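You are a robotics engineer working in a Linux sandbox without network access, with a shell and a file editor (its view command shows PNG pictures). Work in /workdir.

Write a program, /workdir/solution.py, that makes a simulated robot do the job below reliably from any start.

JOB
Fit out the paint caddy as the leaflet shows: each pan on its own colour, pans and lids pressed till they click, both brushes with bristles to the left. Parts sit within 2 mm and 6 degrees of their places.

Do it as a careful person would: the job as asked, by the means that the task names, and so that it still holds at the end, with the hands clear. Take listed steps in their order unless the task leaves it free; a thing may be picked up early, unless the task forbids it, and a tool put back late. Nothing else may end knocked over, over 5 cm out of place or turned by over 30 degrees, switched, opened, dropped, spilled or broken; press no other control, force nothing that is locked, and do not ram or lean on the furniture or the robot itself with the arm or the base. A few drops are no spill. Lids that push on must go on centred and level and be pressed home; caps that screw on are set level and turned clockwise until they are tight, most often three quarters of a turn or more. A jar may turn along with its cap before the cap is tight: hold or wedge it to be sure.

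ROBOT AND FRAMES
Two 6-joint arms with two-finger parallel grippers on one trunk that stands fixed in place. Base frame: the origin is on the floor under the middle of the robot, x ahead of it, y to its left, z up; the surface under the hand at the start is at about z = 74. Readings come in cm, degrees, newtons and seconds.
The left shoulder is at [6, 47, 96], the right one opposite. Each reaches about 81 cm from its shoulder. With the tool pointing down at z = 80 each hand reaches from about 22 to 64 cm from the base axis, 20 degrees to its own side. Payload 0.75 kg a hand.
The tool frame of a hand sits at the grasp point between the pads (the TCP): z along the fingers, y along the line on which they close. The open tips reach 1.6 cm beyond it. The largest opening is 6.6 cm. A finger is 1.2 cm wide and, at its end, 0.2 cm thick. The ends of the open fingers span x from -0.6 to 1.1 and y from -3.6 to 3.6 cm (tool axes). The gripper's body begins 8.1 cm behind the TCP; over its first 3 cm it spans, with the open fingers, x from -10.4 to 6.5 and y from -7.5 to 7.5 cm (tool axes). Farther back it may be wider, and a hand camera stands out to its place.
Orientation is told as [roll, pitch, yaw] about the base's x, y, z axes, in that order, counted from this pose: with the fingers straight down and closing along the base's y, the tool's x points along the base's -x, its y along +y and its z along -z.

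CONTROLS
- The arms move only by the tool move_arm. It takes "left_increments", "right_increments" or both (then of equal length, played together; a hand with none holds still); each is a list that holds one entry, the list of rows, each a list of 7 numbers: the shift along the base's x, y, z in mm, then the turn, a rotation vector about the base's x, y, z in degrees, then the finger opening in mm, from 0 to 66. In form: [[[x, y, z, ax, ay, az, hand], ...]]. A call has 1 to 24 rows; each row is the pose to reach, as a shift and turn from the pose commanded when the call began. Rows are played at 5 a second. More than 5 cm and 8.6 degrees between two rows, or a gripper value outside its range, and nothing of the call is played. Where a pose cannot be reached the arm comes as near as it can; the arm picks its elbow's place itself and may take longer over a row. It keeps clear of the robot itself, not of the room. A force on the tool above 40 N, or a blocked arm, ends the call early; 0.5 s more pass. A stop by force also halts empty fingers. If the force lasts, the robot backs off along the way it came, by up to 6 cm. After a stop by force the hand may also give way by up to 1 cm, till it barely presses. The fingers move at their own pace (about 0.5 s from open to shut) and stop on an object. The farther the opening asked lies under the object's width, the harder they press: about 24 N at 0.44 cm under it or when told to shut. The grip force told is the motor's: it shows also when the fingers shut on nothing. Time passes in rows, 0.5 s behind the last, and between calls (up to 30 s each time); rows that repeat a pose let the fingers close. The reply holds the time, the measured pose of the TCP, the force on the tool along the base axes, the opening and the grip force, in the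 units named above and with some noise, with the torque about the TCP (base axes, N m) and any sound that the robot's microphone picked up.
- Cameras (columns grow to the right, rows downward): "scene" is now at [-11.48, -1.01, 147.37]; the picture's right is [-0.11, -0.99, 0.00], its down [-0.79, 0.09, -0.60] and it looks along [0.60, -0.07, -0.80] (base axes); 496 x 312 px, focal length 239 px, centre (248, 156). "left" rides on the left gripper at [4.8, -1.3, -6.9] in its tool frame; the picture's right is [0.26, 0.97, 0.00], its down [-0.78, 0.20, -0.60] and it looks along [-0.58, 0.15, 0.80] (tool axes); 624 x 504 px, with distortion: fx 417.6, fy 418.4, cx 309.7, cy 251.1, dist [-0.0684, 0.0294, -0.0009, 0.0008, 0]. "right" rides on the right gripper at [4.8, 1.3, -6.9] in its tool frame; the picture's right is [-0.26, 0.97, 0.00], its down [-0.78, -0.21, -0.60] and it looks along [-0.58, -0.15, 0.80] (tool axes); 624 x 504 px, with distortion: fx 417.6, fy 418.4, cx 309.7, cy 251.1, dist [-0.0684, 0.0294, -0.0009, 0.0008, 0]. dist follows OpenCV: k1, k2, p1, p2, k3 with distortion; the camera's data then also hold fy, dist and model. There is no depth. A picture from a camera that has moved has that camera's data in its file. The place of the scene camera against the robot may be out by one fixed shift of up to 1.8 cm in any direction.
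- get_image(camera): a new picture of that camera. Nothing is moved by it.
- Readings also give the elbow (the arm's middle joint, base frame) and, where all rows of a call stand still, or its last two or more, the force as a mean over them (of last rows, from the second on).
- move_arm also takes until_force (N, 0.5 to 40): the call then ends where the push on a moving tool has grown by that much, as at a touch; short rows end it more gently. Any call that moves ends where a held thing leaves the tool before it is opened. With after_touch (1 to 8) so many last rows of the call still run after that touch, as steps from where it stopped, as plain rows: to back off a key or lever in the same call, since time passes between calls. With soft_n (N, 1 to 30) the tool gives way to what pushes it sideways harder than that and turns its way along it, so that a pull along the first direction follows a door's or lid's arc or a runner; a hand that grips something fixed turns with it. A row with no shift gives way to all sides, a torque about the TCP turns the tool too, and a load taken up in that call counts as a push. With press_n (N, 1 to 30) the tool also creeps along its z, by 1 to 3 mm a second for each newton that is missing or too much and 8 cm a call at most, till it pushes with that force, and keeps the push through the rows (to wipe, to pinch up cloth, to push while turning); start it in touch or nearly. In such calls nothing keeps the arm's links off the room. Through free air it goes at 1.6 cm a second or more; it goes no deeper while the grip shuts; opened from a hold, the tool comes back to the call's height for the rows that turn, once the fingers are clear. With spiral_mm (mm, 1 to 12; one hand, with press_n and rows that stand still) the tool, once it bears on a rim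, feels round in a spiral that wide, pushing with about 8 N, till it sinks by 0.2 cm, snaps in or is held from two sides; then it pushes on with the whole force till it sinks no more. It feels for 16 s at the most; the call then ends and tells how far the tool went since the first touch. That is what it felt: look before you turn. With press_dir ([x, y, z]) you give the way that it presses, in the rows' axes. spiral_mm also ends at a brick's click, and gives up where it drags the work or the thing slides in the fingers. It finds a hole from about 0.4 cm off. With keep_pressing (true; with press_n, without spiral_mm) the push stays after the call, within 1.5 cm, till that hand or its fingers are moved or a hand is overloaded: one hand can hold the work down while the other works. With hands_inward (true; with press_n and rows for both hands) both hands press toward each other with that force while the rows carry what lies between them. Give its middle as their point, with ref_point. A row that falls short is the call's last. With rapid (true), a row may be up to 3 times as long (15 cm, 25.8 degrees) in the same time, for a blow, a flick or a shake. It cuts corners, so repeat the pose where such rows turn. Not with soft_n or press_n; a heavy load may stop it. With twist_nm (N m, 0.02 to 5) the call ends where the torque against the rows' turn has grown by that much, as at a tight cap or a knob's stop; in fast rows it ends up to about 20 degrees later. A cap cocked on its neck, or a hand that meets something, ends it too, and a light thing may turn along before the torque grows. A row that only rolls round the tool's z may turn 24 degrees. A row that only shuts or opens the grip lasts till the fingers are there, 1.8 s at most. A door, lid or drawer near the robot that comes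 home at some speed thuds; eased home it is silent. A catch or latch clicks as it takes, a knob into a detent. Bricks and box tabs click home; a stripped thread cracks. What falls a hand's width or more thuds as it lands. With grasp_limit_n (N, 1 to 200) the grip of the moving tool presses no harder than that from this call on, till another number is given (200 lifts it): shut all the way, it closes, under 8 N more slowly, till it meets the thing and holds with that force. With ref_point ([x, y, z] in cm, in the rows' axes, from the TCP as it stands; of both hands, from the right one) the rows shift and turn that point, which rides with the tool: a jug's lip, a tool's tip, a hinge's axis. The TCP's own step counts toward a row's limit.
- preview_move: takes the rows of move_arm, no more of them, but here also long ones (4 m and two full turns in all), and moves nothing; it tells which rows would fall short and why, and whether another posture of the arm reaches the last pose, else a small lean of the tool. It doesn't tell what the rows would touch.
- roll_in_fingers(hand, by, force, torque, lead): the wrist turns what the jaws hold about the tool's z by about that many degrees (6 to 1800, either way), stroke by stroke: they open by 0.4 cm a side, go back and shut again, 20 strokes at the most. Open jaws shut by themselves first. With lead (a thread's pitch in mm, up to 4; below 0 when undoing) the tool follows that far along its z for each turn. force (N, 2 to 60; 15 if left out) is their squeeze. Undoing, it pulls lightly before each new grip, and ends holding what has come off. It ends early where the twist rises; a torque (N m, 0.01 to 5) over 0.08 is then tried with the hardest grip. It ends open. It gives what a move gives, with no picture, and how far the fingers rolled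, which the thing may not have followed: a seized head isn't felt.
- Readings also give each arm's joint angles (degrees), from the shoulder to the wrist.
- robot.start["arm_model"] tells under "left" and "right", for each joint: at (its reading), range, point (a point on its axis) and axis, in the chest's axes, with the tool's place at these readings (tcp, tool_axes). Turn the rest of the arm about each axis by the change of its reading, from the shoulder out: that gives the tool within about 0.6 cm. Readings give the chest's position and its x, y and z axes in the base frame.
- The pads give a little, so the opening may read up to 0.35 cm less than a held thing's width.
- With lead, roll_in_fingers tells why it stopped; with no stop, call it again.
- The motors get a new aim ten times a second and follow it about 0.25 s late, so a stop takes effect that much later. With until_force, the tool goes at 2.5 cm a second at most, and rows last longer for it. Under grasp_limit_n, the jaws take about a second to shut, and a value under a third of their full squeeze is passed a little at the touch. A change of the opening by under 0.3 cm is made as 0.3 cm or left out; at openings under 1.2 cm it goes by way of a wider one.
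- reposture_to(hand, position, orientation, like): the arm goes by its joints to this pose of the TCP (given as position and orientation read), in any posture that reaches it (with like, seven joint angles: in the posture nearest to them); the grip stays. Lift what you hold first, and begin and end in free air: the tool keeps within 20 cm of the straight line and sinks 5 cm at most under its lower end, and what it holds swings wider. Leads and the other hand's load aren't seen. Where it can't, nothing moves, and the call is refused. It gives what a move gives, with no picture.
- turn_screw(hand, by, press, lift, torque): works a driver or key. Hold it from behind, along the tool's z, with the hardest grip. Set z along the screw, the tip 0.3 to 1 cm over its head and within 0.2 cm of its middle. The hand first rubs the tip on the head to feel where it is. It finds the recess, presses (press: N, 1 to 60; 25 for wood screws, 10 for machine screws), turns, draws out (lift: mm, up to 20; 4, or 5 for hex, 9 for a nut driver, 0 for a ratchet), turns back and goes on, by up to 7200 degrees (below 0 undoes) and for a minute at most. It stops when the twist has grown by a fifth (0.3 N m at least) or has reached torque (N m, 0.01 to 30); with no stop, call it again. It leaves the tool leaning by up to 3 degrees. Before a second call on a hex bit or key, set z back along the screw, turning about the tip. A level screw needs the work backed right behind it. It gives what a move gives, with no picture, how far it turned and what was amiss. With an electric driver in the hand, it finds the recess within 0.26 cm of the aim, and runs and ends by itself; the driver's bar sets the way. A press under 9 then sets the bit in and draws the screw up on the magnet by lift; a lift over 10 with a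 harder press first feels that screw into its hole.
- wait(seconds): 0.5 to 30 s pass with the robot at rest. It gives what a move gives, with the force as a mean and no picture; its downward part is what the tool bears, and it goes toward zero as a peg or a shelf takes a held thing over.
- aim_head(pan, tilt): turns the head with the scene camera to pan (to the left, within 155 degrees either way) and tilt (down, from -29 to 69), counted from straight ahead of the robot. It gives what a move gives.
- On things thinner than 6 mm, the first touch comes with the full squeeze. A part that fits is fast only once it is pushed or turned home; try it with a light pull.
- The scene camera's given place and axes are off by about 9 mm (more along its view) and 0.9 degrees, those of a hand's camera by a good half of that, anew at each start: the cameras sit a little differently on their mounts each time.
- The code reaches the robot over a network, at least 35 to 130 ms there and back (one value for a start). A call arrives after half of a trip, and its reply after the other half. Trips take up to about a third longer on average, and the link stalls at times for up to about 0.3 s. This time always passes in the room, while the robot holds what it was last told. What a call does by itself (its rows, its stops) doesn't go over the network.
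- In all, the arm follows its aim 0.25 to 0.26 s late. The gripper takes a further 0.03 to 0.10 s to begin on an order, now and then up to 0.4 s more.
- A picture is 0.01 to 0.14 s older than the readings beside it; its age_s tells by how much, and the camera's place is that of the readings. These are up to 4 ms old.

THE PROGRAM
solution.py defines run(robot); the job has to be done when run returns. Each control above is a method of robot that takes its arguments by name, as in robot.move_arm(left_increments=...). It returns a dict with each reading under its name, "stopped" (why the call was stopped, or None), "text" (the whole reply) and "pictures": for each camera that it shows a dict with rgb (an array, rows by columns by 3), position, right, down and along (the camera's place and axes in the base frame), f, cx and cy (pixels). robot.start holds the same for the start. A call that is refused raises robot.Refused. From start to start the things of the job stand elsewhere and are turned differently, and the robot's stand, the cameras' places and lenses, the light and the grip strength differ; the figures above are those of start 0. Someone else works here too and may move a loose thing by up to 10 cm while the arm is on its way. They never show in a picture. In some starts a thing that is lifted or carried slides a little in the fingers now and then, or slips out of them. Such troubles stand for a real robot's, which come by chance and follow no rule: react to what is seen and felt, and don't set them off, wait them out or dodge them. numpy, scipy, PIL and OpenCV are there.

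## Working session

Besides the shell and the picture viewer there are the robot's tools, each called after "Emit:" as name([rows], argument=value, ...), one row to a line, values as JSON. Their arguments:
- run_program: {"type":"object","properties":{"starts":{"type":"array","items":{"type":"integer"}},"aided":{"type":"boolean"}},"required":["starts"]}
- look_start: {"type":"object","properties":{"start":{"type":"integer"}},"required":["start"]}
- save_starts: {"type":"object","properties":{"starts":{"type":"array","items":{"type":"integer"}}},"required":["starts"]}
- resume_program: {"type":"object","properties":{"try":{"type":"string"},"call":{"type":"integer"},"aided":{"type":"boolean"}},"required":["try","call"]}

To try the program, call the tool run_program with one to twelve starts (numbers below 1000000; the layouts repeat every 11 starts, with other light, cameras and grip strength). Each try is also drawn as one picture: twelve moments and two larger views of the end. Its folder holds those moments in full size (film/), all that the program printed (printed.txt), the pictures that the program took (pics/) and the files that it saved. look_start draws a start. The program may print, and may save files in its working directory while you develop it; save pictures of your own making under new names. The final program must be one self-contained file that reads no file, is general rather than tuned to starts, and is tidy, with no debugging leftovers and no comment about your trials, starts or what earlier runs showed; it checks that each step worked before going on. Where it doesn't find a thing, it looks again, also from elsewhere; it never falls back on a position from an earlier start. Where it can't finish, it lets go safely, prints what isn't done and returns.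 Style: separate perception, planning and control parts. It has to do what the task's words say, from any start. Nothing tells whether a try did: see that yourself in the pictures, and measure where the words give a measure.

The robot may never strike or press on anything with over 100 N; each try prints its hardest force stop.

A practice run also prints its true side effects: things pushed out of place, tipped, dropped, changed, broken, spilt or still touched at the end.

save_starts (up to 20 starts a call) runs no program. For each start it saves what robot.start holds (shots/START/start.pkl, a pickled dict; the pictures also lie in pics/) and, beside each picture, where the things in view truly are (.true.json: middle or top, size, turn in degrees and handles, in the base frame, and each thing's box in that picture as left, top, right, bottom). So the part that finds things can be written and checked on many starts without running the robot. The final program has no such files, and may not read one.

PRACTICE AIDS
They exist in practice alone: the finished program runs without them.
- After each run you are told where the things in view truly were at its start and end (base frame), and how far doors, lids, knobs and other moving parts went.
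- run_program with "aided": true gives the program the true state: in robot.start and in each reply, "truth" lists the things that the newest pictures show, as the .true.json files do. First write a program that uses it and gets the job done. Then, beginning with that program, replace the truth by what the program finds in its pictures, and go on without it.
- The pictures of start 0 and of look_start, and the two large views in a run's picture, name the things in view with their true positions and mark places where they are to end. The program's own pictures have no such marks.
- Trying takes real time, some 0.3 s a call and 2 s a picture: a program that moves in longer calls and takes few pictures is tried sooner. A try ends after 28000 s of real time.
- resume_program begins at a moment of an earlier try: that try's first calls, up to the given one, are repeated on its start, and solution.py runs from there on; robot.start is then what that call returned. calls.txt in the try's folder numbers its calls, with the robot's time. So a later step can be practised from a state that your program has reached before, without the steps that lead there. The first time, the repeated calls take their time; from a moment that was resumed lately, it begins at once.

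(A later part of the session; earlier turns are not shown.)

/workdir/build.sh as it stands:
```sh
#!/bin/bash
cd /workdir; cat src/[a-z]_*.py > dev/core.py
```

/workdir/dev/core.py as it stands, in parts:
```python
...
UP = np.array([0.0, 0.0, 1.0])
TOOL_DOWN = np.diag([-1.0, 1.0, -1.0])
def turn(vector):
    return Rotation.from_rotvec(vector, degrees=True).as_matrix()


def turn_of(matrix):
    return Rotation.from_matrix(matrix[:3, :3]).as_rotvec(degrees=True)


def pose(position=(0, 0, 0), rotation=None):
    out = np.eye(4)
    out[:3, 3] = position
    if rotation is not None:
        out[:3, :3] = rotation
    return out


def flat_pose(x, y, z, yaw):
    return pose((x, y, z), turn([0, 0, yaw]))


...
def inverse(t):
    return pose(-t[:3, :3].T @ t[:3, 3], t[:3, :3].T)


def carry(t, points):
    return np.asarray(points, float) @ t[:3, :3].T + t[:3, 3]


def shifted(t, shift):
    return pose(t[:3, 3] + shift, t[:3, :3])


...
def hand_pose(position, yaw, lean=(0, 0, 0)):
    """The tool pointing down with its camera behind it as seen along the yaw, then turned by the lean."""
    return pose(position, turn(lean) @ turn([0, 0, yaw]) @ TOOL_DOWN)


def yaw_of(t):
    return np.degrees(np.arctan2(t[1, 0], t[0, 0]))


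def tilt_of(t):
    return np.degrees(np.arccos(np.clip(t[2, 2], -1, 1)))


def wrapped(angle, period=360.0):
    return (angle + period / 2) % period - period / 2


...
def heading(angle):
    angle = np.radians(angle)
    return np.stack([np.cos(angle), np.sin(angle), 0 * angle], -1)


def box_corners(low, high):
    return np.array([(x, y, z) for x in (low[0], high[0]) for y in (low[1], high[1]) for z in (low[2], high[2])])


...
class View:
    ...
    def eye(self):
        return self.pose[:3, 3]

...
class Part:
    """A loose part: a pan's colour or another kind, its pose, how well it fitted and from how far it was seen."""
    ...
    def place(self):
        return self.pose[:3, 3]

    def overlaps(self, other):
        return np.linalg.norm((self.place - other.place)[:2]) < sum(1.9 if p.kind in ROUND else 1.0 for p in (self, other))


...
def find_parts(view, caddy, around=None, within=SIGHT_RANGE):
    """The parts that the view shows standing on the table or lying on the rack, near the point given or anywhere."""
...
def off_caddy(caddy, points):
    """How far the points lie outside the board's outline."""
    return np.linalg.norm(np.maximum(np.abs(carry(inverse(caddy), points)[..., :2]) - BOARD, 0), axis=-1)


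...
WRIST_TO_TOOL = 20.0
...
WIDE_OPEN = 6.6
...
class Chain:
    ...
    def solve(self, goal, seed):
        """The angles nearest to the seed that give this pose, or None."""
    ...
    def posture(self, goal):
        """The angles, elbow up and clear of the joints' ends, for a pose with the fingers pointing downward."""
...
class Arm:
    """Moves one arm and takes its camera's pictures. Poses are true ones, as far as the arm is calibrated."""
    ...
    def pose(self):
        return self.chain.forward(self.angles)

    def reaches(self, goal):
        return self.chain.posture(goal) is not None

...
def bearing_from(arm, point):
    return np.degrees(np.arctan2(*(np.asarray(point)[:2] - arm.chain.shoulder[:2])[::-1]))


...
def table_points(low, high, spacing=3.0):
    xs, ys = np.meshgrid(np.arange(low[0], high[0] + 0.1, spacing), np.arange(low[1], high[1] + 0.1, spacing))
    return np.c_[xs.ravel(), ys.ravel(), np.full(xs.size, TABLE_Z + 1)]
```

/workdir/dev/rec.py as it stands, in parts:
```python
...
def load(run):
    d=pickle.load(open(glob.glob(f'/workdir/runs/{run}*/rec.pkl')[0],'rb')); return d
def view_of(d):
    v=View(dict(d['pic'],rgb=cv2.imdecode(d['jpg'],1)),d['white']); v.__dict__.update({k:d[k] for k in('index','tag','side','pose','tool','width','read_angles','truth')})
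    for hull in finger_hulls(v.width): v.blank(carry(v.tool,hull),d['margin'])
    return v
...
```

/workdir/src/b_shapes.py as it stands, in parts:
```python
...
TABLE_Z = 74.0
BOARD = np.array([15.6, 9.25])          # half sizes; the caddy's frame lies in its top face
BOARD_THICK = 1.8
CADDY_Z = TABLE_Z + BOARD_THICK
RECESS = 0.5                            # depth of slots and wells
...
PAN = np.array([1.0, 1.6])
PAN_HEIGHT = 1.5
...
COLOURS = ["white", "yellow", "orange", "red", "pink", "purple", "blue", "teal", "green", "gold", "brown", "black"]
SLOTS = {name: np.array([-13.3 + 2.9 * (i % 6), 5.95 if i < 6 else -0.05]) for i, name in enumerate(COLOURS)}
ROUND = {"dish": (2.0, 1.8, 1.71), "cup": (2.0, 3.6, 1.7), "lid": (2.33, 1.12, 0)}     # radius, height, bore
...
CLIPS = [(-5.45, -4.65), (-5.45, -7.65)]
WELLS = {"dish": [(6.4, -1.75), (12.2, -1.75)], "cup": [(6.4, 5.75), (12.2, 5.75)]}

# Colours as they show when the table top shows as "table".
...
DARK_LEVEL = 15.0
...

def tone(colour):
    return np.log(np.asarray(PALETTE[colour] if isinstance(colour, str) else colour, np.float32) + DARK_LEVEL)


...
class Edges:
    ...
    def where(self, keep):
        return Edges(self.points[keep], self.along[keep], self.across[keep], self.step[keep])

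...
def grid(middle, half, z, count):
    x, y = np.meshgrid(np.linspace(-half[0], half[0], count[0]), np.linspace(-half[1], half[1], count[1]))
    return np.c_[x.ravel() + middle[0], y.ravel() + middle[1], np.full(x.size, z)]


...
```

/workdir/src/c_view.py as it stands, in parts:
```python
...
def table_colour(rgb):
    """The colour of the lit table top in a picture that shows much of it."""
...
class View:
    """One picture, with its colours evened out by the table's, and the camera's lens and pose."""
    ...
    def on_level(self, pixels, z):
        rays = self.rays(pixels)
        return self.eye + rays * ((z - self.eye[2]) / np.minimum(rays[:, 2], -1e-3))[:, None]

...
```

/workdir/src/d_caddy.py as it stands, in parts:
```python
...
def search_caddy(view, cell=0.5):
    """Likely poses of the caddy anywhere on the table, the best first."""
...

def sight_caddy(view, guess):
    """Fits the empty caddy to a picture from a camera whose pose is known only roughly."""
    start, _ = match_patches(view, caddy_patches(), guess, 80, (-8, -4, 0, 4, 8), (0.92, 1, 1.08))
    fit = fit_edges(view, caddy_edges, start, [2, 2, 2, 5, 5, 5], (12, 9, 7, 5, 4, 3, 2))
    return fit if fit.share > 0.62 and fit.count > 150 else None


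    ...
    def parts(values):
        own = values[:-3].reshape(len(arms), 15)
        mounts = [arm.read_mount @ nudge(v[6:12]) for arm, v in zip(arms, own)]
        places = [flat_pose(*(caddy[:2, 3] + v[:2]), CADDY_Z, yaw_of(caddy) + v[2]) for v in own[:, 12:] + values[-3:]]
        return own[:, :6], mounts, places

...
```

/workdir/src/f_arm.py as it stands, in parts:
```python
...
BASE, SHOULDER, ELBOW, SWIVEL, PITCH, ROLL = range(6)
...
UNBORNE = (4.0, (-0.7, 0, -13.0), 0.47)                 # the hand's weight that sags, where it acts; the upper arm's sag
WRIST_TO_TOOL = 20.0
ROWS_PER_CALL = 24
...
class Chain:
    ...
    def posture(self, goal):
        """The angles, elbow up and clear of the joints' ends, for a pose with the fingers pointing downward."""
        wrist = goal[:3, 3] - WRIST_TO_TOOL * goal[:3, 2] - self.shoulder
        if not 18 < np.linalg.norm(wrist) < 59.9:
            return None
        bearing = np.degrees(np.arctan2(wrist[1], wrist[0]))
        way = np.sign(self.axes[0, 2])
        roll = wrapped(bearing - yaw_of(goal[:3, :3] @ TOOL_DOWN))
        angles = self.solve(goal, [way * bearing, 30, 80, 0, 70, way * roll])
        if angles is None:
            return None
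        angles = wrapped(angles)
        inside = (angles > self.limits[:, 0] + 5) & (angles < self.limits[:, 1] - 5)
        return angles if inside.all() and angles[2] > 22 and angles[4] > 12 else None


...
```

View /workdir/tmp/a.png

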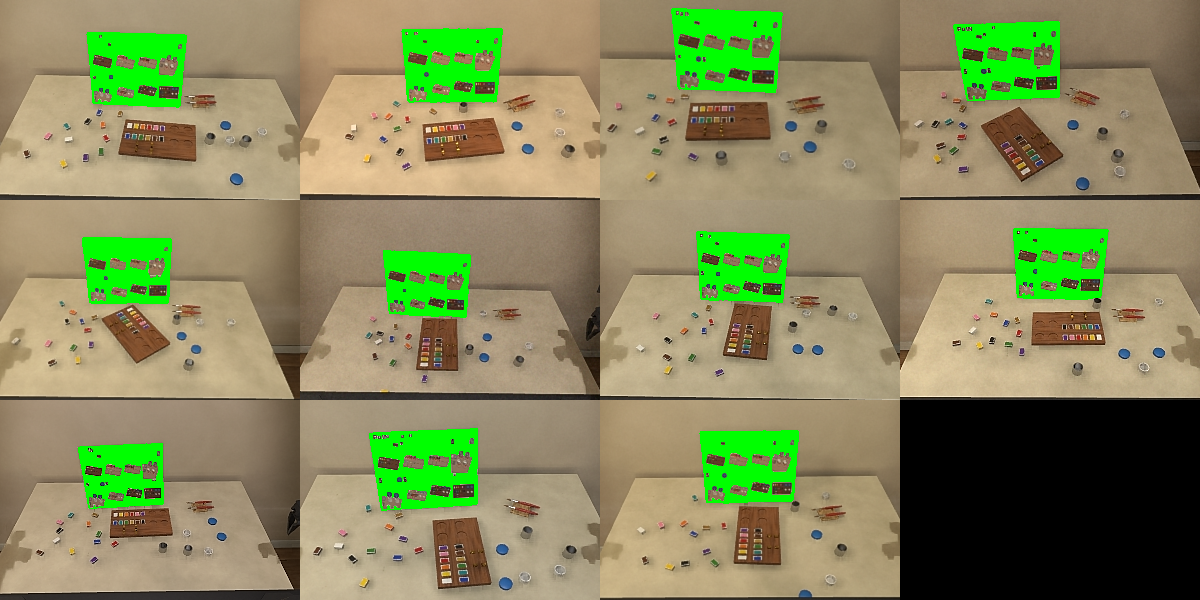

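```bash
cd /workdir && python3 - <<'E'
import re
p='src/b_shapes.py'; s=open(p).read()
s=s.replace('''WELLS = {"dish": [(6.4, -1.75), (12.2, -1.75)], "cup": [(6.4, 5.75), (12.2, 5.75)]}
''','''CLIP_TOP = 1.35
WELLS = {"dish": [(6.4, -1.75), (12.2, -1.75)], "cup": [(6.4, 5.75), (12.2, 5.75)]}
LID_DEPTH = 0.95
LEAFLET = (42.0, 29.7, 30.0)            # width, height, backward lean
''')
s=s.replace('''def tone(colour):''','''@dataclass(frozen=True, eq=False)
class Place:
    """Where a part belongs: its pose in the caddy's frame, how deep it goes in, and the arm that puts it there."""
    kind: str
    pose: np.ndarray
    depth: float
    side: str


PLACES = ([Place(colour, flat_pose(*SLOTS[colour], -RECESS, 0), RECESS, "left") for colour in COLOURS]
          + [Place(kind, flat_pose(*well, -RECESS, 180), RECESS, "right") for kind in WELLS for well in WELLS[kind]]
          + [Place("lid", flat_pose(*well, ROUND["cup"][1] - RECESS - LID_DEPTH, 180), LID_DEPTH, "right") for well in WELLS["cup"]]
          + [Place("brush", flat_pose(*clip, 0.8, 180), 1.1, "right") for clip in CLIPS])


def body_of(kind):
    """The lowest and the highest corner of the box round a part, in its own frame."""
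    if kind == "brush":
        return np.array([(-7.5, -0.55, -0.55), (7.5, 0.55, 0.55)])
    half, height = ((ROUND[kind][0],) * 2, ROUND[kind][1]) if kind in ROUND else (PAN, PAN_HEIGHT)
    return np.array([(-half[0], -half[1], 0), (*half, height)])


def hull_of(kind):
    """Points that span a part's body."""
    if kind not in ROUND:
        return box_corners(*body_of(kind))
    ring = ROUND[kind][0] * heading(np.arange(12) * 30.0)
    return np.r_[ring, ring + ROUND[kind][1] * UP]


def tone(colour):''',1)
s=s.rstrip('\n')+'''


def hand_points(opening):
    """Points all over the fingers and the front of the gripper's body, in the tool's frame."""
    points = [grid((-1.95, 0), (8.45, 7.5), z, (9, 8)) for z in (-8.1, -11.1)] + [grid((4.8, 0), (1.7, 3.0), -6.5, (2, 4))]
    for z in (1.6, 1.0, 0.3, -0.5, -1.5, -2.5, -3.5, -4.6, -6.0):
        back, front, thick = (np.interp(z, (-4.6, 1.6), ends) for ends in ((-1.35, -0.15), (2.45, 0.9), (1.75, 0.2)))
        points += [grid(((back + front) / 2, side * (opening + thick) / 2), ((front - back) / 2, thick / 2), z, (3, 2))
                   for side in (-1, 1)]
    return np.concatenate(points)


'''
open(p,'w').write(s)

p='src/d_caddy.py'; s=open(p).read()
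s=s.replace('''def sight_caddy(view, guess):''','''def find_leaflet(view):
    """The pose of the leaflet's foot, with x pointing behind it, if the view shows its white sheet."""
    red, _, blue = np.moveaxis(np.log(view.smooth + DARK_LEVEL) - tone("table"), -1, 0)
    white = cv2.morphologyEx(((blue - red > 0.04) & (blue > 0.05)).astype(np.uint8), cv2.MORPH_CLOSE, np.ones((3, 3)))
    count, labels, boxes, _ = cv2.connectedComponentsWithStats(white)
    if count < 2:
        return None
    pixels = np.argwhere(labels == 1 + boxes[1:, 4].argmax())[:, ::-1]
    left, right = view.on_level([pixels[(pixels @ way).argmax()] for way in ((-1, 1), (1, 1))], TABLE_Z)
    if abs(np.linalg.norm(left - right) - LEAFLET[0]) > 8:
        return None
    return flat_pose(*(left + right) / 2, np.degrees(np.arctan2(right[0] - left[0], left[1] - right[1])))


def sight_caddy(view, guess):''')
open(p,'w').write(s)
E
cat > src/h_plan.py <<'E'
# ======================================================================================
# Planning: grips, free spots and the caddy's way
# ======================================================================================

TIP = np.array([0.3, 0.0, 1.6])         # the middle between the fingertips
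TIP_HEIGHT = {"cup": 1.3, "lid": 0.3}   # above a part's underside; 0.7 for the rest
HOVER = 8.0
HOME = (34.0, 1.5, -90.0)               # where the left arm reaches all slots, and the right one the wells and clips
PLATFORM = np.array([(-30.0, -70.0, 60.0), (17.0, 70.0, 84.0)])


def box_distance(points, frame, box):
    local = carry(inverse(frame), points)
    return np.linalg.norm(np.maximum(np.maximum(box[0] - local, local - box[1]), 0), axis=-1)


def part_distance(points, part):
    if part.kind == "brush":
        return box_distance(points, part.pose, np.array([(-7.5, -2.6, -2.0), (7.5, 2.6, 0.6)]))
    if part.kind not in ROUND:
        return box_distance(points, part.pose, body_of(part.kind))
    radius, height, _ = ROUND[part.kind]
    local = points - part.place
    return np.hypot(np.maximum(np.hypot(local[..., 0], local[..., 1]) - radius, 0), np.maximum(local[..., 2] - height, 0))


class World:
    """What the pictures have shown: the caddy, the leaflet, the loose parts and the places that are filled."""

    def __init__(self):
        self.caddy = self.leaflet = None
        self.parts, self.filled = [], []

    def note(self, found):
        for part in found:
            old = [other for other in self.parts if other.overlaps(part)]
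            if not any(other.distance < 0.7 * part.distance and np.linalg.norm(other.place - part.place) < 1 for other in old):
                self.parts = [other for other in self.parts if other not in old] + [part]

    def forget(self, part):
        self.parts = [other for other in self.parts if other is not part]

    def off_fixtures(self, points):
        """How far the points lie from the robot's platform and from the leaflet."""
        distance = box_distance(points, np.eye(4), PLATFORM)
        if self.leaflet is not None:
            width, height, lean = LEAFLET
            sheet = np.array([(0, -width / 2, 0), (height, width / 2, height)])
            distance = np.minimum(distance, box_distance(points, self.leaflet @ pose(rotation=turn([0, lean, 0])), sheet) - 1)
        return distance

    def off_things(self, points, but=()):
        """How far the points lie from all that stands on the table, the caddy left out."""
        middle = points.mean(0)
        span = np.linalg.norm(points - middle, axis=1).max() + 15
        near = [part for part in self.parts if part not in but and np.linalg.norm(part.place - middle) < span]
        return np.min([self.off_fixtures(points)] + [part_distance(points, part) for part in near], axis=0)

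    def clearance(self, points, but=()):
        board = np.array([(*-BOARD, -BOARD_THICK), (*BOARD, 0)])
        boxes = [board, np.array([(-9.2, -8.7, 0), (-1.8, -3.6, CLIP_TOP)])] + self.boxes()
        return min(self.off_things(points, but).min(), *(box_distance(points, self.caddy, box).min() for box in boxes))

    def boxes(self):
        """Boxes round the parts that sit in the caddy, in its frame."""
        return [np.sort(carry(place.pose, body_of(place.kind)), axis=0) for place in self.filled]

    def skyline(self):
        return max([TABLE_Z + ROUND["cup"][1]] + [CADDY_Z + box[1, 2] for box in self.boxes()])


@dataclass
class Grip:
    """A way to take a part: the tool's pose, the part's pose in the tool's frame and its width between the fingers."""
    arm: Arm
    tool: np.ndarray
    held: np.ndarray
    width: float
    cost: float = 0.0

    @property
    def opening(self):
        return min(self.width + 1.6, WIDE_OPEN)

    def backed(self, distance):
        return self.tool @ pose((0, 0, -distance))


def leaning(frame, tip, pitch, roll=0.0):
    """The tool with its tips at this point of a frame, facing along its x and leaning forward and to the left."""
    return frame @ pose(tip, turn([roll, 0, 0]) @ turn([0, -pitch, 0]) @ TOOL_DOWN) @ pose(-TIP)


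def stretch(arm, tool):
    """How far the wrist lies from the shoulder."""
    return np.linalg.norm(tool[:3, 3] - WRIST_TO_TOOL * tool[:3, 2] - arm.chain.shoulder)


def strain(arm, tool):
    """A cost for a pose that stretches the arm, twists its wrist or turns the hand far from how it is."""
    yaw = yaw_of(tool[:3, :3] @ TOOL_DOWN)
    return (max(stretch(arm, tool) - 56, 0) ** 2 / 8 + (wrapped(yaw - bearing_from(arm, tool[:3, 3])) / 100) ** 4
            + abs(wrapped(yaw - yaw_of(arm.pose[:3, :3] @ TOOL_DOWN))) / 400)


def standing_grips(arm, part, final):
    """Grips on a part that stands on the table. A final one suits putting it in; the rest only moving it."""
    if part.kind in ROUND:
        ways = [(bearing_from(arm, part.place) + swing, 0, 2 * ROUND[part.kind][0]) for swing in range(-150, 151, 15)]
    else:
        ways = [(yaw_of(part.pose) + 90 * quarter + skew, skew, 2 * PAN[1 - quarter % 2])
                for quarter in range(0, 4, 1 + final) for skew in ((0,) if final else (0, -8, 8, -16, 16))]
    for yaw, skew, width in ways:
        frame = flat_pose(*part.place[:2], TABLE_Z, yaw)
        for pitch in (0,) if final else (0, 8, 15, 21, 26, 30, 34, 38, -10, -20):
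            sine = np.sin(np.radians(pitch))
            tool = leaning(frame, (0.3 * sine, 0, max(TIP_HEIGHT.get(part.kind, 0.7), 0.25 + 0.55 * abs(sine))), pitch)
            turned = flat_pose(0, 0, 0, 0 if part.kind in ROUND or width > 3 else 90)
            yield Grip(arm, tool, inverse(tool) @ frame @ turned, width, (pitch / 20) ** 2 + abs(skew) / 8)


def brush_grips(arm, part):
    frame = flat_pose(*part.place, yaw_of(part.pose))
    for pitch in (0, 8, 15, 21, 26, 30):
        for roll in (0, 8, 15, 21, 26, 30, 34, 38):
            for side in (1, -1):
                tool = leaning(frame, (-0.2, 0, 0), pitch, side * roll) @ pose((0, 0, 0.7))
                held = inverse(tool) @ frame @ pose(rotation=turn([side * roll, 0, 0]))
                yield Grip(arm, tool, held, 1.1, (pitch / 20) ** 2 + (roll / 22) ** 2)


def best_grip(arms, part, world, final):
    """The easiest grip for which an arm has reach and room, or None."""
    if part.kind == "brush":
        grips = [grip for arm in arms for grip in brush_grips(arm, part)]
    else:
        grips = [grip for arm in arms for grip in standing_grips(arm, part, final)]
    but = [other for other in world.parts if other is part or other.kind == part.kind == "brush"]
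    rated = [(grip.cost + strain(grip.arm, grip.tool), k) for k, grip in enumerate(grips) if stretch(grip.arm, grip.tool) < 59.6]
    best = (np.inf, None)
    for cost, k in sorted(rated):
        if cost >= best[0]:
            break
        grip = grips[k]
        points = hand_points(grip.opening)
        room = min(world.clearance(carry(grip.backed(back), points), but) for back in (0, 1.5, 4, HOVER))
        cost += 3 * max(1.2 - room, 0) ** 2
        if room > 0.2 and cost < best[0] and grip.arm.reaches(grip.tool) and grip.arm.reaches(grip.backed(HOVER)):
            best = (cost, grip)
    return best[1]


def caddy_way(caddy):
    """Poses, a small step apart, that draw the caddy in to where it has room, turn it, and draw it home."""
    start = np.r_[caddy[:2, 3], yaw_of(caddy)]
    end = np.r_[HOME[:2], start[2] + wrapped(HOME[2] - start[2])]
    spread = np.abs(heading(np.linspace(start[2], end[2], 30))[:, :2]) @ BOARD
    pivot = (max(HOME[0], PLATFORM[1, 0] + 2.0 + spread.max()), HOME[1])
    stops = [start, np.r_[pivot, start[2]], np.r_[pivot, end[2]], end]
    steps = [step for a, b in zip(stops, stops[1:])
             for step in np.linspace(a, b, int(np.linalg.norm((b - a) / (1, 1, 3.5))) + 2)[1:]]
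    return [flat_pose(x, y, CADDY_Z, yaw) for x, y, yaw in steps]


def off_way(way, points):
    return np.min([off_caddy(step, points) for step in way], axis=0)


def parts_in_way(world):
    """The loose parts that the caddy would sweep up, or that would lie hard against it at home."""
    way = caddy_way(world.caddy)
    return [part for part in world.parts if part.kind != "brush"
            and (off_way(way, part.place) < min(3.6, off_caddy(world.caddy, part.place) - 0.3) or off_caddy(way[-1], part.place) < 4.2)]


def free_spot(grip, part, final_arm, world, way):
    """The tool's pose for setting a gripped part down where it has room and the final arm reaches it well, or None."""
    points = table_points((27, -57), (57, 59), 1.5)
    reach = np.linalg.norm((points - final_arm.chain.shoulder)[:, :2], axis=1)
    room = np.minimum(world.off_things(points, [part]), off_way(way, points) - 1)
    cost = np.linalg.norm(points - part.place, axis=1) / 15 + np.maximum(5.5 - room, 0) + np.maximum(reach - 52, 0) / 3
    hand = hand_points(grip.opening)
    for k in np.argsort(np.where((room > 3.8) & (reach > 31) & (reach < 58), cost, np.inf))[:60]:
        if not (room[k] > 3.8 and 31 < reach[k] < 58):
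            break
        for swing in (0, -30, 30):
            yaw = bearing_from(grip.arm, points[k]) + swing - yaw_of(grip.tool[:3, :3] @ TOOL_DOWN)
            tool = flat_pose(*points[k, :2], 0, yaw) @ shifted(grip.tool, -part.place * (1, 1, 0))
            if (stretch(grip.arm, tool) < 59 and world.clearance(carry(tool, hand), [part]) > 1
                    and grip.arm.reaches(tool) and grip.arm.reaches(shifted(tool, 5 * UP))):
                return tool
    return None


def pinches():
    """Tool poses, in the caddy's frame, with the fingertips in two slots that have a third between them; and their cost."""
    for colour in COLOURS[1:5] + COLOURS[7:11]:
        for yaw in (90, -90):
            for pitch in (0, 10, 20, 30):
                depth = RECESS - 0.5 * np.sin(np.radians(pitch))
                yield leaning(flat_pose(*SLOTS[colour], 0, yaw), (0, 0, -depth), pitch), pitch / 10 + np.linalg.norm(SLOTS[colour]) / 2


def best_drag(arms, world):
    """The arm, the pinch and the part of the caddy's way that it can follow in one go."""
    way, hand = [world.caddy] + caddy_way(world.caddy), hand_points(6.0)
    rated = []
    for arm in arms:
        for pinch, cost in pinches():
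            steps = next((k for k, step in enumerate(way) if stretch(arm, step @ pinch) > 59.2), len(way))
            rated.append((cost - steps, steps, arm, pinch))
    best = (np.inf, None)
    for bound, most, arm, pinch in sorted(rated, key=lambda item: item[0]):
        if bound >= best[0]:
            break
        path = []
        for step in way[:most]:
            angles = arm.chain.posture(step @ pinch)
            if (angles is None or (path and np.abs(angles - path[-1]).max() > 30)
                    or world.off_things(carry(step @ pinch, hand)).min() < 0.5):
                break
            path.append(angles)
        cost = bound + most - len(path)
        if len(path) > 2 and cost < best[0] and arm.reaches(way[0] @ pinch @ pose((0, 0, -HOVER))):
            best = (cost, (arm, pinch, way[:len(path)]))
    return best[1]


E
./build.sh; cat > dev/plantest.py <<'E'
import sys; sys.path.insert(0,'/workdir/dev')
from rec import *
from multiprocessing import Pool
class Fake:
    def __init__(s,st): s.start=st
def world_of(s):
    f=f'/workdir/tmp/world{s}.pkl'
    if os.path.exists(f): return pickle.load(open(f,'rb'))
    d=load(f'018_start{s}'); w=World(); w.caddy=d['C']
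    g=sorted(glob.glob(f'/workdir/runs/018_start{s}/pics/*scene.png'))[-1]
    p=json.load(open(g[:-3]+'json')); p['rgb']=cv2.imread(g)[:,:,::-1]; v=View(p,table_colour(p['rgb']))
    w.leaflet=shifted(find_leaflet(v),w.caddy[:3,3]-search_caddy(v)[0][:3,3])
    for x in d['views']:
        if x['tag']=='survey': w.note(find_parts(view_of(x),w.caddy))
    pickle.dump(w,open(f,'wb')); return w
def one(s):
    w=world_of(s); st=pickle.load(open(f'/workdir/shots/{s}/start.pkl','rb')); arms=L,R=[Arm(Fake(st),k) for k in('left','right')]
    out=[f'{s%11}: {len(w.parts)} parts leaf {w.leaflet[:2,3]}']; t=time.time()
    def reloc(p,way,why):
        fa=L if p.kind in COLOURS else R
        for a in (fa,L if fa is R else R):
            g=best_grip([a],p,w,False); T=g and free_spot(g,p,fa,w,way)
            if T is not None:
                q=Part(p.kind,T@g.held); w.forget(p); w.parts.append(q); out.append(f'{why}:{p.kind}/{a.side[0]}{tilt_of(g.tool@np.diag([1,-1,-1,1])):.0f}'); return q
        out.append(f'\n  !!{why} FAIL {p.kind} {p.place[:2]} grip {g is not None}\n')
    for p in parts_in_way(w): reloc(p,caddy_way(w.caddy),'clr')
    for i in range(6):
        if np.linalg.norm(w.caddy[:2,3]-HOME[:2])<.5 and abs(wrapped(yaw_of(w.caddy)+90))<2: break
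        d=best_drag(arms,w)
        if d is None: out.append('!!NODRAG'); break
        a,P,way=d; w.caddy=way[-1]; out.append(f'[drag {a.side[0]} {carry(P,TIP)[:2].round()} l{tilt_of(P@np.diag([1,-1,-1,1])):.0f} -> {w.caddy[:2,3].round()} {yaw_of(w.caddy):.0f}]')
    w.caddy=flat_pose(*HOME[:2],CADDY_Z,-90)
    for pl in PLACES:
        a=L if pl.side=='left' else R
        ps=sorted([p for p in w.parts if p.kind==pl.kind],key=lambda p:np.linalg.norm(p.place-a.chain.shoulder))
        if not ps: out.append('!!no '+pl.kind); continue
        p=ps[0]; g=best_grip([a],p,w,True)
        if g is None and p.kind!='brush':
            p=reloc(p,[w.caddy],'far'); g=p and best_grip([a],p,w,True)
        if g is None: out.append('!!nogrip '+pl.kind); continue
        if p.kind=='brush': out.append(f'brush {turn_of(g.held[:3,:3]@TOOL_DOWN).round()} {tilt_of(g.tool@np.diag([1,-1,-1,1])):.0f}')
        if not a.reaches(w.caddy@pl.pose@inverse(g.held)): out.append('!!noreach '+pl.kind)
        w.forget(p); w.filled.append(pl)
    return ' '.join(out)+f' left {[p.kind for p in w.parts]} {time.time()-t:.0f}s'
if __name__=='__main__':
    for r in Pool(2).map(one,[22,23,13,25,15,16,17,18,19,20,21]): print(r)
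E
python3 dev/plantest.py
```

```text
0: 20 parts leaf [71.87  6.16] clr:green/l0 clr:red/l0 [drag r [-2. -0.] l20 -> [34.  2.] -90] far:blue/l15 far:gold/l26 brush [-0.  8. -0.] 31 !!nogrip brush left ['brush'] 0s
1: 20 parts leaf [72.27 -0.93] clr:black/l0 clr:purple/l0 [drag r [-2. -0.] l10 -> [34.  2.] -90] far:red/l8 far:teal/l26 far:gold/l38 !!no dish brush [-0.  0. -0.] 15 brush [ 0.  0. -0.] 26 left ['cup'] 0s
2: 20 parts leaf [74.82 10.38] clr:purple/l0 clr:cup/r21 clr:dish/r0 [drag l [-2. -0.] l20 -> [34.  2.] -90] far:orange/l15 far:teal/l21 far:gold/l26 brush [ 0. -0. -0.] 15 brush [-0. -0. -0.] 26 left [] 0s
3: 20 parts leaf [71.68 15.64] clr:lid/r15 clr:lid/r0 [drag l [-2. -0.] l0 -> [34.  2.] -90] far:orange/l21 far:pink/l26 brush [-0. 30.  0.] 36 !!nogrip brush left ['brush'] 0s
4: 19 parts leaf [77.56 10.65] clr:cup/r0 [drag l [-2. -0.] l20 -> [34.  2.] -90] far:orange/l15 far:teal/l38 far:gold/l15 far:dish/r8 far:cup/r26 brush [ 0. 15. -0.] 30 !!no brush left [] 0s
5: 20 parts leaf [68.72  8.97] clr:cup/r0 clr:purple/l0 clr:orange/l0 clr:lid/r0 [drag l [-2. -0.] l10 -> [34.  2.] -90] far:dish/r26 brush [-0.  0.  0.] 15 brush [-0. -0.  0.] 26 left [] 0s
6: 19 parts leaf [76.35  4.3 ] clr:purple/l0 [drag l [-8.  6.] l0 -> [34.  2.] -90] far:red/l15 far:teal/l15 far:gold/l38 far:dish/r21 far:cup/r15 brush [ 0.  8. -0.] 35 !!no brush left [] 0s
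7: 20 parts leaf [76.76 -5.67] clr:purple/l0 clr:green/l0 clr:red/l8 clr:cup/r0 [drag r [-2. -0.] l10 -> [37.  2.] -131] [drag l [-2. -0.] l0 -> [34.  2.] -90] far:orange/l15 far:teal/l34 far:gold/l21 far:dish/r26 far:cup/r30 brush [0. 0. 0.] 0 brush [ 0. -0. -0.] 8 left [] 0s
8: 21 parts leaf [76.16  9.59] clr:cup/r0 clr:red/l0 [drag l [-10.  -0.] l30 -> [34.  2.] -90] far:teal/l15 far:gold/l21 brush [0. 0. 0.] 26 brush [ 0. -0. -0.] 38 left ['white'] 0s
9: 20 parts leaf [68.75  6.13] clr:blue/l0 clr:red/l0 clr:purple/l0 [drag r [-2. -0.] l10 -> [34.  2.] -90] far:teal/l34 far:gold/l21 brush [0. 8. 0.] 11 brush [0. 8. 0.] 22 left [] 0s
10: 20 parts leaf [73.4   1.22] clr:red/l15 clr:green/l0 clr:red/l15 clr:purple/l0 [drag r [-2. -0.] l20 -> [34.  2.] -90] 
  !!far FAIL teal [74.01 26.57] grip False
 !!nogrip teal 
  !!far FAIL dish [ 76.5  -35.25] grip False
 !!nogrip dish far:cup/r30 !!no lid brush [ 0. -0. -0.] 8 brush [ 0.  0. -0.] 15 left ['teal', 'dish', 'red'] 1s
```

```bash
cd /workdir && cat > tmp/t.py <<'E'
import sys; sys.path.insert(0,'dev')
from plantest import *
for s,kind,xy in ((21,'teal',(74,26.5)),(21,'dish',(76.5,-35)),(22,'brush',(74.5,-23.5)),(25,'brush',(71.4,-16.4))):
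    w=world_of(s); st=pickle.load(open(f'/workdir/shots/{s}/start.pkl','rb')); L,R=[Arm(Fake(st),k) for k in('left','right')]
    w.caddy=flat_pose(*HOME[:2],CADDY_Z,-90)
    p=min(w.parts,key=lambda p:np.linalg.norm(p.place[:2]-xy)); a=L if kind=='teal' else R
    print(s,p.kind,p.place,yaw_of(p.pose),bearing_from(a,p.place),np.linalg.norm((p.place-a.chain.shoulder)[:2]),[(q.kind,q.place[:2].round()) for q in w.parts if np.linalg.norm(q.place-p.place)<16 and q is not p])
    gs=sorted(brush_grips(a,p) if kind=='brush' else standing_grips(a,p,False),key=lambda g:stretch(a,g.tool))[:5]
    for g in gs:
        pts=carry(g.tool,hand_points(g.opening))
        print('  ',round(stretch(a,g.tool),1),round(stretch(a,g.backed(8)),1),a.chain.posture(g.tool),a.chain.posture(g.backed(8)),round(w.clearance(pts,[q for q in w.parts if q is p or q.kind==kind=='brush']),2),round(w.off_fixtures(pts).min(),2),pts[:,2].min().round(2))
print(a.chain.limits)
E
python3 tmp/t.py
```

```text
21 teal [74.01 26.57 74.  ] 116.98931838082217 -16.714614388574866 71.00874639953614 []
   60.0 55.9 None [ 25.22  54.13  56.47 -32.82  42.1   55.53] 0.56 0.56 74.33
   60.4 56.4 None [  7.55  55.37  54.02  33.7   44.79 -58.35] 1.21 1.21 74.33
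   61.0 57.3 None [ 24.23  56.71  48.94 -25.5   48.46  47.87] 0.54 0.54 74.36
   61.2 57.5 None [ 27.1   58.57  47.62 -34.77  50.99  62.9 ] 0.33 0.33 74.33
   61.3 57.8 None [  8.6   58.03  46.34  26.53  50.96 -50.83] 1.21 1.21 74.36
21 dish [ 76.5  -35.25  74.  ] -1.998641985373507 9.4699175868907 71.47331331897877 [('brush', array([ 62., -34.])), ('brush', array([ 67., -34.]))]
   58.7 53.7 None [ 9.46 49.23 66.21  0.01 26.61 -0.05] 0.67 8.22 74.33
   59.3 54.5 None [ 14.31  50.92  62.85 -23.14  32.08  35.75] 0.67 8.12 74.33
   59.3 54.5 None [  4.62  50.93  62.83  23.14  32.1  -35.84] 0.67 9.13 74.33
   59.9 55.4 None [ 9.46 51.79 58.67  0.01 35.59 -0.05] 1.35 7.66 74.36
   60.4 56.1 None [ 13.73  53.52  55.26 -16.66  39.99  29.04] 1.35 7.98 74.36
22 brush [ 74.57 -24.15  76.  ] 92.59452698466525 18.432516824180826 72.26653973454394 [('brush', array([ 70., -24.]))]
   58.9 53.7 None [  12.74   50.11   66.34   33.5    27.02 -112.33] 5.68 5.96 74.36
   59.0 53.8 None [ 15.87  49.48  66.07  15.55  25.3  -93.67] 4.97 4.97 74.39
   59.1 53.9 None [  10.2    51.39   65.41   45.14   30.58 -124.49] 5.61 6.83 74.34
   59.3 54.3 None [   8.25   52.91   63.91   51.96   34.35 -131.62] 5.69 7.45 74.33
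   59.3 54.3 None [ 19.53  50.04  63.85  -5.61  27.6  -71.79] 3.92 3.92 74.43
25 brush [ 71.75 -16.74  76.  ] 59.93610718816944 24.725873621787557 72.39826675470043 [('brush', array([ 68., -14.]))]
   57.8 51.9 None [ 29.56  48.25  73.33 -44.05  17.38  -3.31] 5.73 9.64 74.33
   58.3 52.6 None [ 28.22  48.49  70.56 -26.68  19.47 -19.2 ] 6.37 9.61 74.38
   58.6 53.2 None [ 31.06  49.86  68.48 -40.97  24.64  -5.92] 5.79 9.49 74.34
   58.8 53.4 None [ 26.87  49.1   67.34 -13.4   23.01 -30.9 ] 6.96 9.59 74.44
   59.1 53.9 None [ 29.69  50.22  65.45 -28.24  26.88 -17.3 ] 6.34 9.25 74.39
[[-175.  175.]
 [-104.   70.]
 [   2.  178.]
 [-175.  175.]
 [-105.  126.]
 [-175.  175.]]
```

```bash
cd /workdir && sed -i 's/a.chain.posture(g.tool),a.chain.posture(g.backed(8))/a.chain.solve(g.tool,a.chain.posture(g.backed(8)))/' tmp/t.py && python3 tmp/t.py; python3 - <<'E'
import sys; sys.path.insert(0,'dev')
from plantest import *
st=pickle.load(open(f'/workdir/shots/0/start.pkl','rb')); L=Arm(Fake(st),'left')
for d in (54,56,58,59,60,60.5,61): 
    T=hand_pose(L.chain.shoulder+(d,0,-19.7),0); print(d,L.chain.solve(T,[0,50,60,0,70,0]))
for s in (22,23,13,25,15): 
    d=load(f'018_start{s}'); x=[v for v in d['views'] if v['tag']=='survey']
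    for v in (x[0],x[-1]):
        a=Arm(Fake(pickle.load(open(f'/workdir/shots/{s}/start.pkl','rb'))),v['side']); print(s,a.chain.solve(v['tool'],v['read_angles'])-v['read_angles'])
E
```

```text
21 teal [74.01 26.57 74.  ] 116.98931838082217 -16.714614388574866 71.00874639953614 []
   60.0 55.9 [ 22.43  75.26  26.24 -26.82  48.68  45.91] 0.56 0.56 74.33
   60.4 56.4 [ 10.53  78.17  20.33  27.36  52.72 -47.68] 1.21 1.21 74.33
   61.0 57.3 None 0.54 0.54 74.36
   61.2 57.5 None 0.33 0.33 74.33
   61.3 57.8 None 1.21 1.21 74.36
21 dish [ 76.5  -35.25  74.  ] -1.998641985373507 9.4699175868907 71.47331331897877 [('brush', array([ 62., -34.])), ('brush', array([ 67., -34.]))]
   58.7 53.7 [ 9.46 68.85 39.37  0.01 33.83 -0.05] 0.67 8.22 74.33
   59.3 54.5 [ 12.69  71.02  34.92 -17.83  38.9   28.56] 0.67 8.12 74.33
   59.3 54.5 [  6.24  71.04  34.88  17.83  38.93 -28.65] 0.67 9.13 74.33
   59.9 55.4 [ 9.46 73.48 28.17  0.   44.4  -0.05] 1.35 7.66 74.36
   60.4 56.1 [ 12.33  77.33  20.36 -12.85  50.38  23.2 ] 1.35 7.98 74.36
22 brush [ 74.57 -24.15  76.  ] 92.59452698466525 18.432516824180826 72.26653973454394 [('brush', array([ 70., -24.]))]
   58.9 53.7 [  14.7    69.98   37.98   24.46   33.59 -101.03] 5.68 5.96 74.36
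   59.0 53.8 [ 16.77  69.69  37.55  11.01  33.2  -88.1 ] 4.97 4.97 74.39
   59.1 53.9 [  13.01   71.09   36.81   34.39   35.79 -110.4 ] 5.61 6.83 74.34
   59.3 54.3 [  11.71   72.59   34.76   40.94   38.58 -116.33] 5.69 7.45 74.33
   59.3 54.3 [ 19.19  70.88  34.37  -4.03  36.18 -73.77] 3.92 3.92 74.43
25 brush [ 71.75 -16.74  76.  ] 59.93610718816944 24.725873621787557 72.39826675470043 [('brush', array([ 68., -14.]))]
   57.8 51.9 [ 27.91  67.14  46.03 -28.19  23.38 -21.  ] 5.73 9.64 74.33
   58.3 52.6 [ 27.05  67.94  42.83 -17.53  26.78 -29.65] 6.37 9.61 74.38
   58.6 53.2 [ 28.92  69.41  40.25 -29.22  30.66 -20.14] 5.79 9.49 74.34
   58.8 53.4 [ 26.16  69.21  38.84  -9.19  31.12 -35.91] 6.96 9.59 74.44
   59.1 53.9 [ 28.03  70.59  36.26 -20.3   34.31 -27.2 ] 6.34 9.25 74.39
[[-175.  175.]
 [-104.   70.]
 [   2.  178.]
 [-175.  175.]
 [-105.  126.]
 [-175.  175.]]
54 [ 0.03 51.83 65.09 -0.01 63.13 -0.04]
56 [ 0.03 56.32 56.02 -0.01 67.71 -0.04]
58 [ 0.03 61.93 44.71 -0.01 73.42 -0.04]
59 [ 0.03 65.58 37.34 -0.01 77.13 -0.04]
60 [ 0.03 70.75 26.9  -0.01 82.4  -0.04]
60.5 [ 0.03 75.9  16.51 -0.01 87.64 -0.04]
61 None
22 [ 0.58  0.19 -0.52  0.7  -1.82  2.96]
22 [-0.97 -0.23  0.26  1.17  0.93 -2.26]
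23 [ 0.22 -0.13  0.08  2.32 -0.82  3.16]
23 [-1.2  -0.18  0.16  3.15  0.44  0.51]
13 [ 0.36  0.01 -0.06 -0.58  2.44 -3.58]
13 [-0.31  0.12  0.07  0.97  0.91 -0.41]
25 [-0.1   0.02  0.15 -0.21 -1.8   1.81]
25 [-0.51 -0.18 -0.15  0.71 -0.58 -5.07]
15 [ 0.53 -0.09  0.28 -1.38 -1.42  0.79]
15 [-1.28 -0.17 -0.    3.4  -0.27  0.34]
```

```bash
cd /workdir && python3 - <<'E'
p='src/f_arm.py'; s=open(p).read()
s=s.replace('''        inside = (angles > self.limits[:, 0] + 5) & (angles < self.limits[:, 1] - 5)
        return angles if inside.all() and angles[2] > 22 and angles[4] > 12 else None''','''        inside = (angles > self.limits[:, 0] + MARGINS) & (angles < self.limits[:, 1] - MARGINS)
        return angles if inside.all() and angles[ELBOW] > 22 and angles[PITCH] > 8 else None''')
s=s.replace('''WRIST_TO_TOOL = 20.0''','''MARGINS = np.array([5, 1, 5, 8, 5, 8])                  # kept to the joints' ends
WRIST_TO_TOOL = 20.0''')
open(p,'w').write(s)
p='src/h_plan.py'; s=open(p).read()
s=s.replace('(0, -8, 8, -16, 16)','(0, -8, 8, -15, 15, -21, 21)').replace('(0, 8, 15, 21, 26, 30, 34, 38, -10, -20)','(*LEANS, -10, -20)')
s=s.replace('''    for pitch in (0, 8, 15, 21, 26, 30):
        for roll in (0, 8, 15, 21, 26, 30, 34, 38):''','''    for pitch in LEANS[:-3]:
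        for roll in LEANS:''')
s=s.replace('''HOVER = 8.0
''','''HOVER = 8.0
LEANS = (0, 8, 15, 21, 26, 30, 34, 38, 41, 44)
''')
s=s.replace('''    return (max(stretch(arm, tool) - 56, 0) ** 2 / 8 + (wrapped(yaw - bearing_from(arm, tool[:3, 3])) / 100) ** 4
            + abs(wrapped(yaw - yaw_of(arm.pose[:3, :3] @ TOOL_DOWN))) / 400)''','''    return (max(stretch(arm, tool) - 55, 0) ** 2 / 8 + (wrapped(yaw - bearing_from(arm, tool[:3, 3])) / 100) ** 4
            + abs(wrapped(yaw - yaw_of(arm.pose[:3, :3] @ TOOL_DOWN))) / 400)''')
s=s.replace('''        room = min(world.clearance(carry(grip.backed(back), points), but) for back in (0, 1.5, 4, HOVER))
''','''        room = min(world.clearance(carry(grip.backed(back), points), but) for back in (0, 1.5, 4, HOVER))
        room = min(room, carry(grip.tool, points[points[:, 2] < -3])[:, 2].min() - TABLE_Z - 0.5)
''')
open(p,'w').write(s)
p='src/b_shapes.py'; s=open(p).read()
s=s.replace("grid((4.8, 0), (1.7, 3.0), -6.5, (2, 4))","grid((4.8, 0), (1.7, 3.0), -6.0, (2, 4))")
open(p,'w').write(s)
E
./build.sh; python3 dev/plantest.py; python3 tmp/t.py
```

```text
0: 20 parts leaf [71.87  6.16] clr:green/l0 clr:red/l0 [drag r [-2. -0.] l20 -> [34.  2.] -90] far:blue/l21 far:gold/l30 brush [-0.  8. -0.] 31 brush [-0.  8.  0.] 45 left [] 0s
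1: 20 parts leaf [72.27 -0.93] clr:black/l0 clr:purple/l0 [drag r [-2. -0.] l10 -> [34.  2.] -90] far:teal/l30 far:gold/l34 !!no dish brush [-0. -0. -0.] 21 brush [0. 0. 0.] 30 left ['cup'] 0s
2: 20 parts leaf [74.82 10.38] clr:purple/l0 clr:cup/r21 clr:dish/r0 [drag l [-2. -0.] l20 -> [34.  2.] -90] far:orange/l15 far:teal/l21 far:gold/l30 brush [ 0. -0. -0.] 15 brush [ 0.  0. -0.] 30 left [] 0s
3: 20 parts leaf [71.68 15.64] clr:lid/r15 clr:lid/r0 [drag l [-2. -0.] l0 -> [34.  2.] -90] far:orange/l21 far:pink/l30 brush [-0. 30.  0.] 36 brush [ 0. 34.  0.] 42 left [] 0s
4: 19 parts leaf [77.56 10.65] clr:cup/r0 [drag l [-2. -0.] l20 -> [34.  2.] -90] far:orange/l15 far:teal/l38 far:gold/l21 far:cup/r26 brush [-0. 15. -0.] 33 !!no brush left [] 0s
5: 20 parts leaf [68.72  8.97] clr:cup/r0 clr:purple/l0 clr:orange/l0 clr:lid/r0 [drag l [-2. -0.] l10 -> [34.  2.] -90] far:dish/r30 brush [-0.  0.  0.] 15 brush [-0. -0.  0.] 26 left [] 0s
6: 19 parts leaf [76.35  4.3 ] clr:purple/l0 [drag l [-5.  6.] l10 -> [34.  2.] -90] far:red/l21 far:teal/l21 far:gold/l34 far:dish/r21 far:cup/r15 brush [ 0.  8. -0.] 35 !!no brush left [] 0s
7: 20 parts leaf [76.76 -5.67] clr:purple/l0 clr:green/l0 clr:red/l8 clr:cup/r0 [drag r [-2. -0.] l10 -> [37.  2.] -128] [drag l [-2. -0.] l0 -> [34.  2.] -90] far:orange/l15 far:teal/l34 far:gold/l21 far:dish/r30 far:cup/r34 brush [0. 0. 0.] 0 brush [ 0.  0. -0.] 15 left [] 0s
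8: 21 parts leaf [76.16  9.59] clr:cup/r0 clr:red/l0 [drag l [-8. -0.] l30 -> [34.  2.] -90] far:teal/l15 far:gold/l26 brush [0. 0. 0.] 26 brush [-0.  8.  0.] 39 left ['white'] 0s
9: 20 parts leaf [68.75  6.13] clr:blue/l0 clr:red/l0 clr:purple/l0 [drag r [-2. -0.] l10 -> [34.  2.] -90] far:teal/l34 far:gold/l26 brush [0. 8. 0.] 11 brush [0. 8. 0.] 22 left [] 0s
10: 20 parts leaf [73.4   1.22] clr:red/l8 clr:green/l0 clr:red/l15 clr:purple/l0 [drag r [-2. -0.] l20 -> [34.  2.] -90] far:teal/l44 far:dish/r38 far:cup/r30 !!no lid brush [ 0. -0. -0.] 8 brush [ 0.  0. -0.] 15 left ['red'] 1s
21 teal [74.01 26.57 74.  ] 116.98931838082217 -16.714614388574866 71.00874639953614 []
   58.1 53.0 [ 22.28  68.03  44.03 -36.92  33.19  53.29] 0.74 0.74 74.28
   58.4 53.5 [ 10.57  69.1   41.8   38.14  35.89 -56.25] 1.07 1.07 74.28
   58.8 54.0 [ 21.9   69.6   39.24 -30.16  37.61  46.47] 0.74 0.74 74.31
   58.9 54.2 [ 23.56  70.87  38.14 -39.09  39.79  59.16] 0.54 0.54 74.28
   59.1 54.5 [ 10.99  70.79  36.79  31.55  40.21 -49.58] 1.07 1.07 74.31
21 dish [ 76.5  -35.25  74.  ] -1.998641985373507 9.4699175868907 71.47331331897877 [('brush', array([ 62., -34.])), ('brush', array([ 67., -34.]))]
   57.2 51.3 [ 9.46 65.29 49.75  0.01 21.01 -0.06] 0.0 9.13 74.28
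   57.8 52.3 [ 13.22  67.06  46.06 -28.91  27.49  39.79] 0.0 8.49 74.28
   57.8 52.3 [  5.71  67.07  46.03  28.9   27.51 -39.88] 0.0 10.39 74.28
   57.9 52.5 [ 9.46 66.76 45.12  0.01 27.17 -0.05] 0.0 8.67 74.31
   58.5 53.4 [  5.97  68.67  41.16  22.6   32.76 -33.52] 0.0 9.76 74.31
22 brush [ 74.57 -24.15  76.  ] 92.59452698466525 18.432516824180826 72.26653973454394 [('brush', array([ 70., -24.]))]
   57.5 51.6 [  15.03   66.67   47.62   33.21   22.5  -112.1 ] 4.68 7.09 74.3
   57.5 51.6 [ 17.16  66.22  47.57  13.11  20.92 -91.86] 4.61 6.1 74.32
   57.7 51.9 [  13.28   67.74   46.43   45.79   26.   -124.71] 4.81 7.48 74.28
   57.9 52.1 [ 19.65  66.89  45.47 -10.03  23.54 -68.63] 4.7 5.0 74.36
   58.0 52.3 [  11.93   69.08   44.62   52.83   29.72 -131.63] 4.8 7.46 74.17
25 brush [ 71.75 -16.74  76.  ] 59.93610718816944 24.725873621787557 72.39826675470043 [('brush', array([ 68., -14.]))]
   56.5 49.8 [ 28.02  65.35  53.64 -53.29  13.99   0.91] 4.89 9.65 73.66
   56.7 50.3 [ 27.44  65.41  52.15 -38.25  14.87 -12.59] 5.33 9.63 74.09
   57.1 50.8 [ 26.84  65.64  50.42 -25.38  16.66 -23.91] 5.72 9.61 74.32
   57.2 50.9 [ 29.14  66.65  49.71 -48.5   20.42  -3.6 ] 4.82 9.68 74.17
   57.5 51.4 [ 28.53  66.8   48.02 -37.78  21.54 -12.87] 5.31 9.66 74.3
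[[-175.  175.]
 [-104.   70.]
 [   2.  178.]
 [-175.  175.]
 [-105.  126.]
 [-175.  175.]]
```

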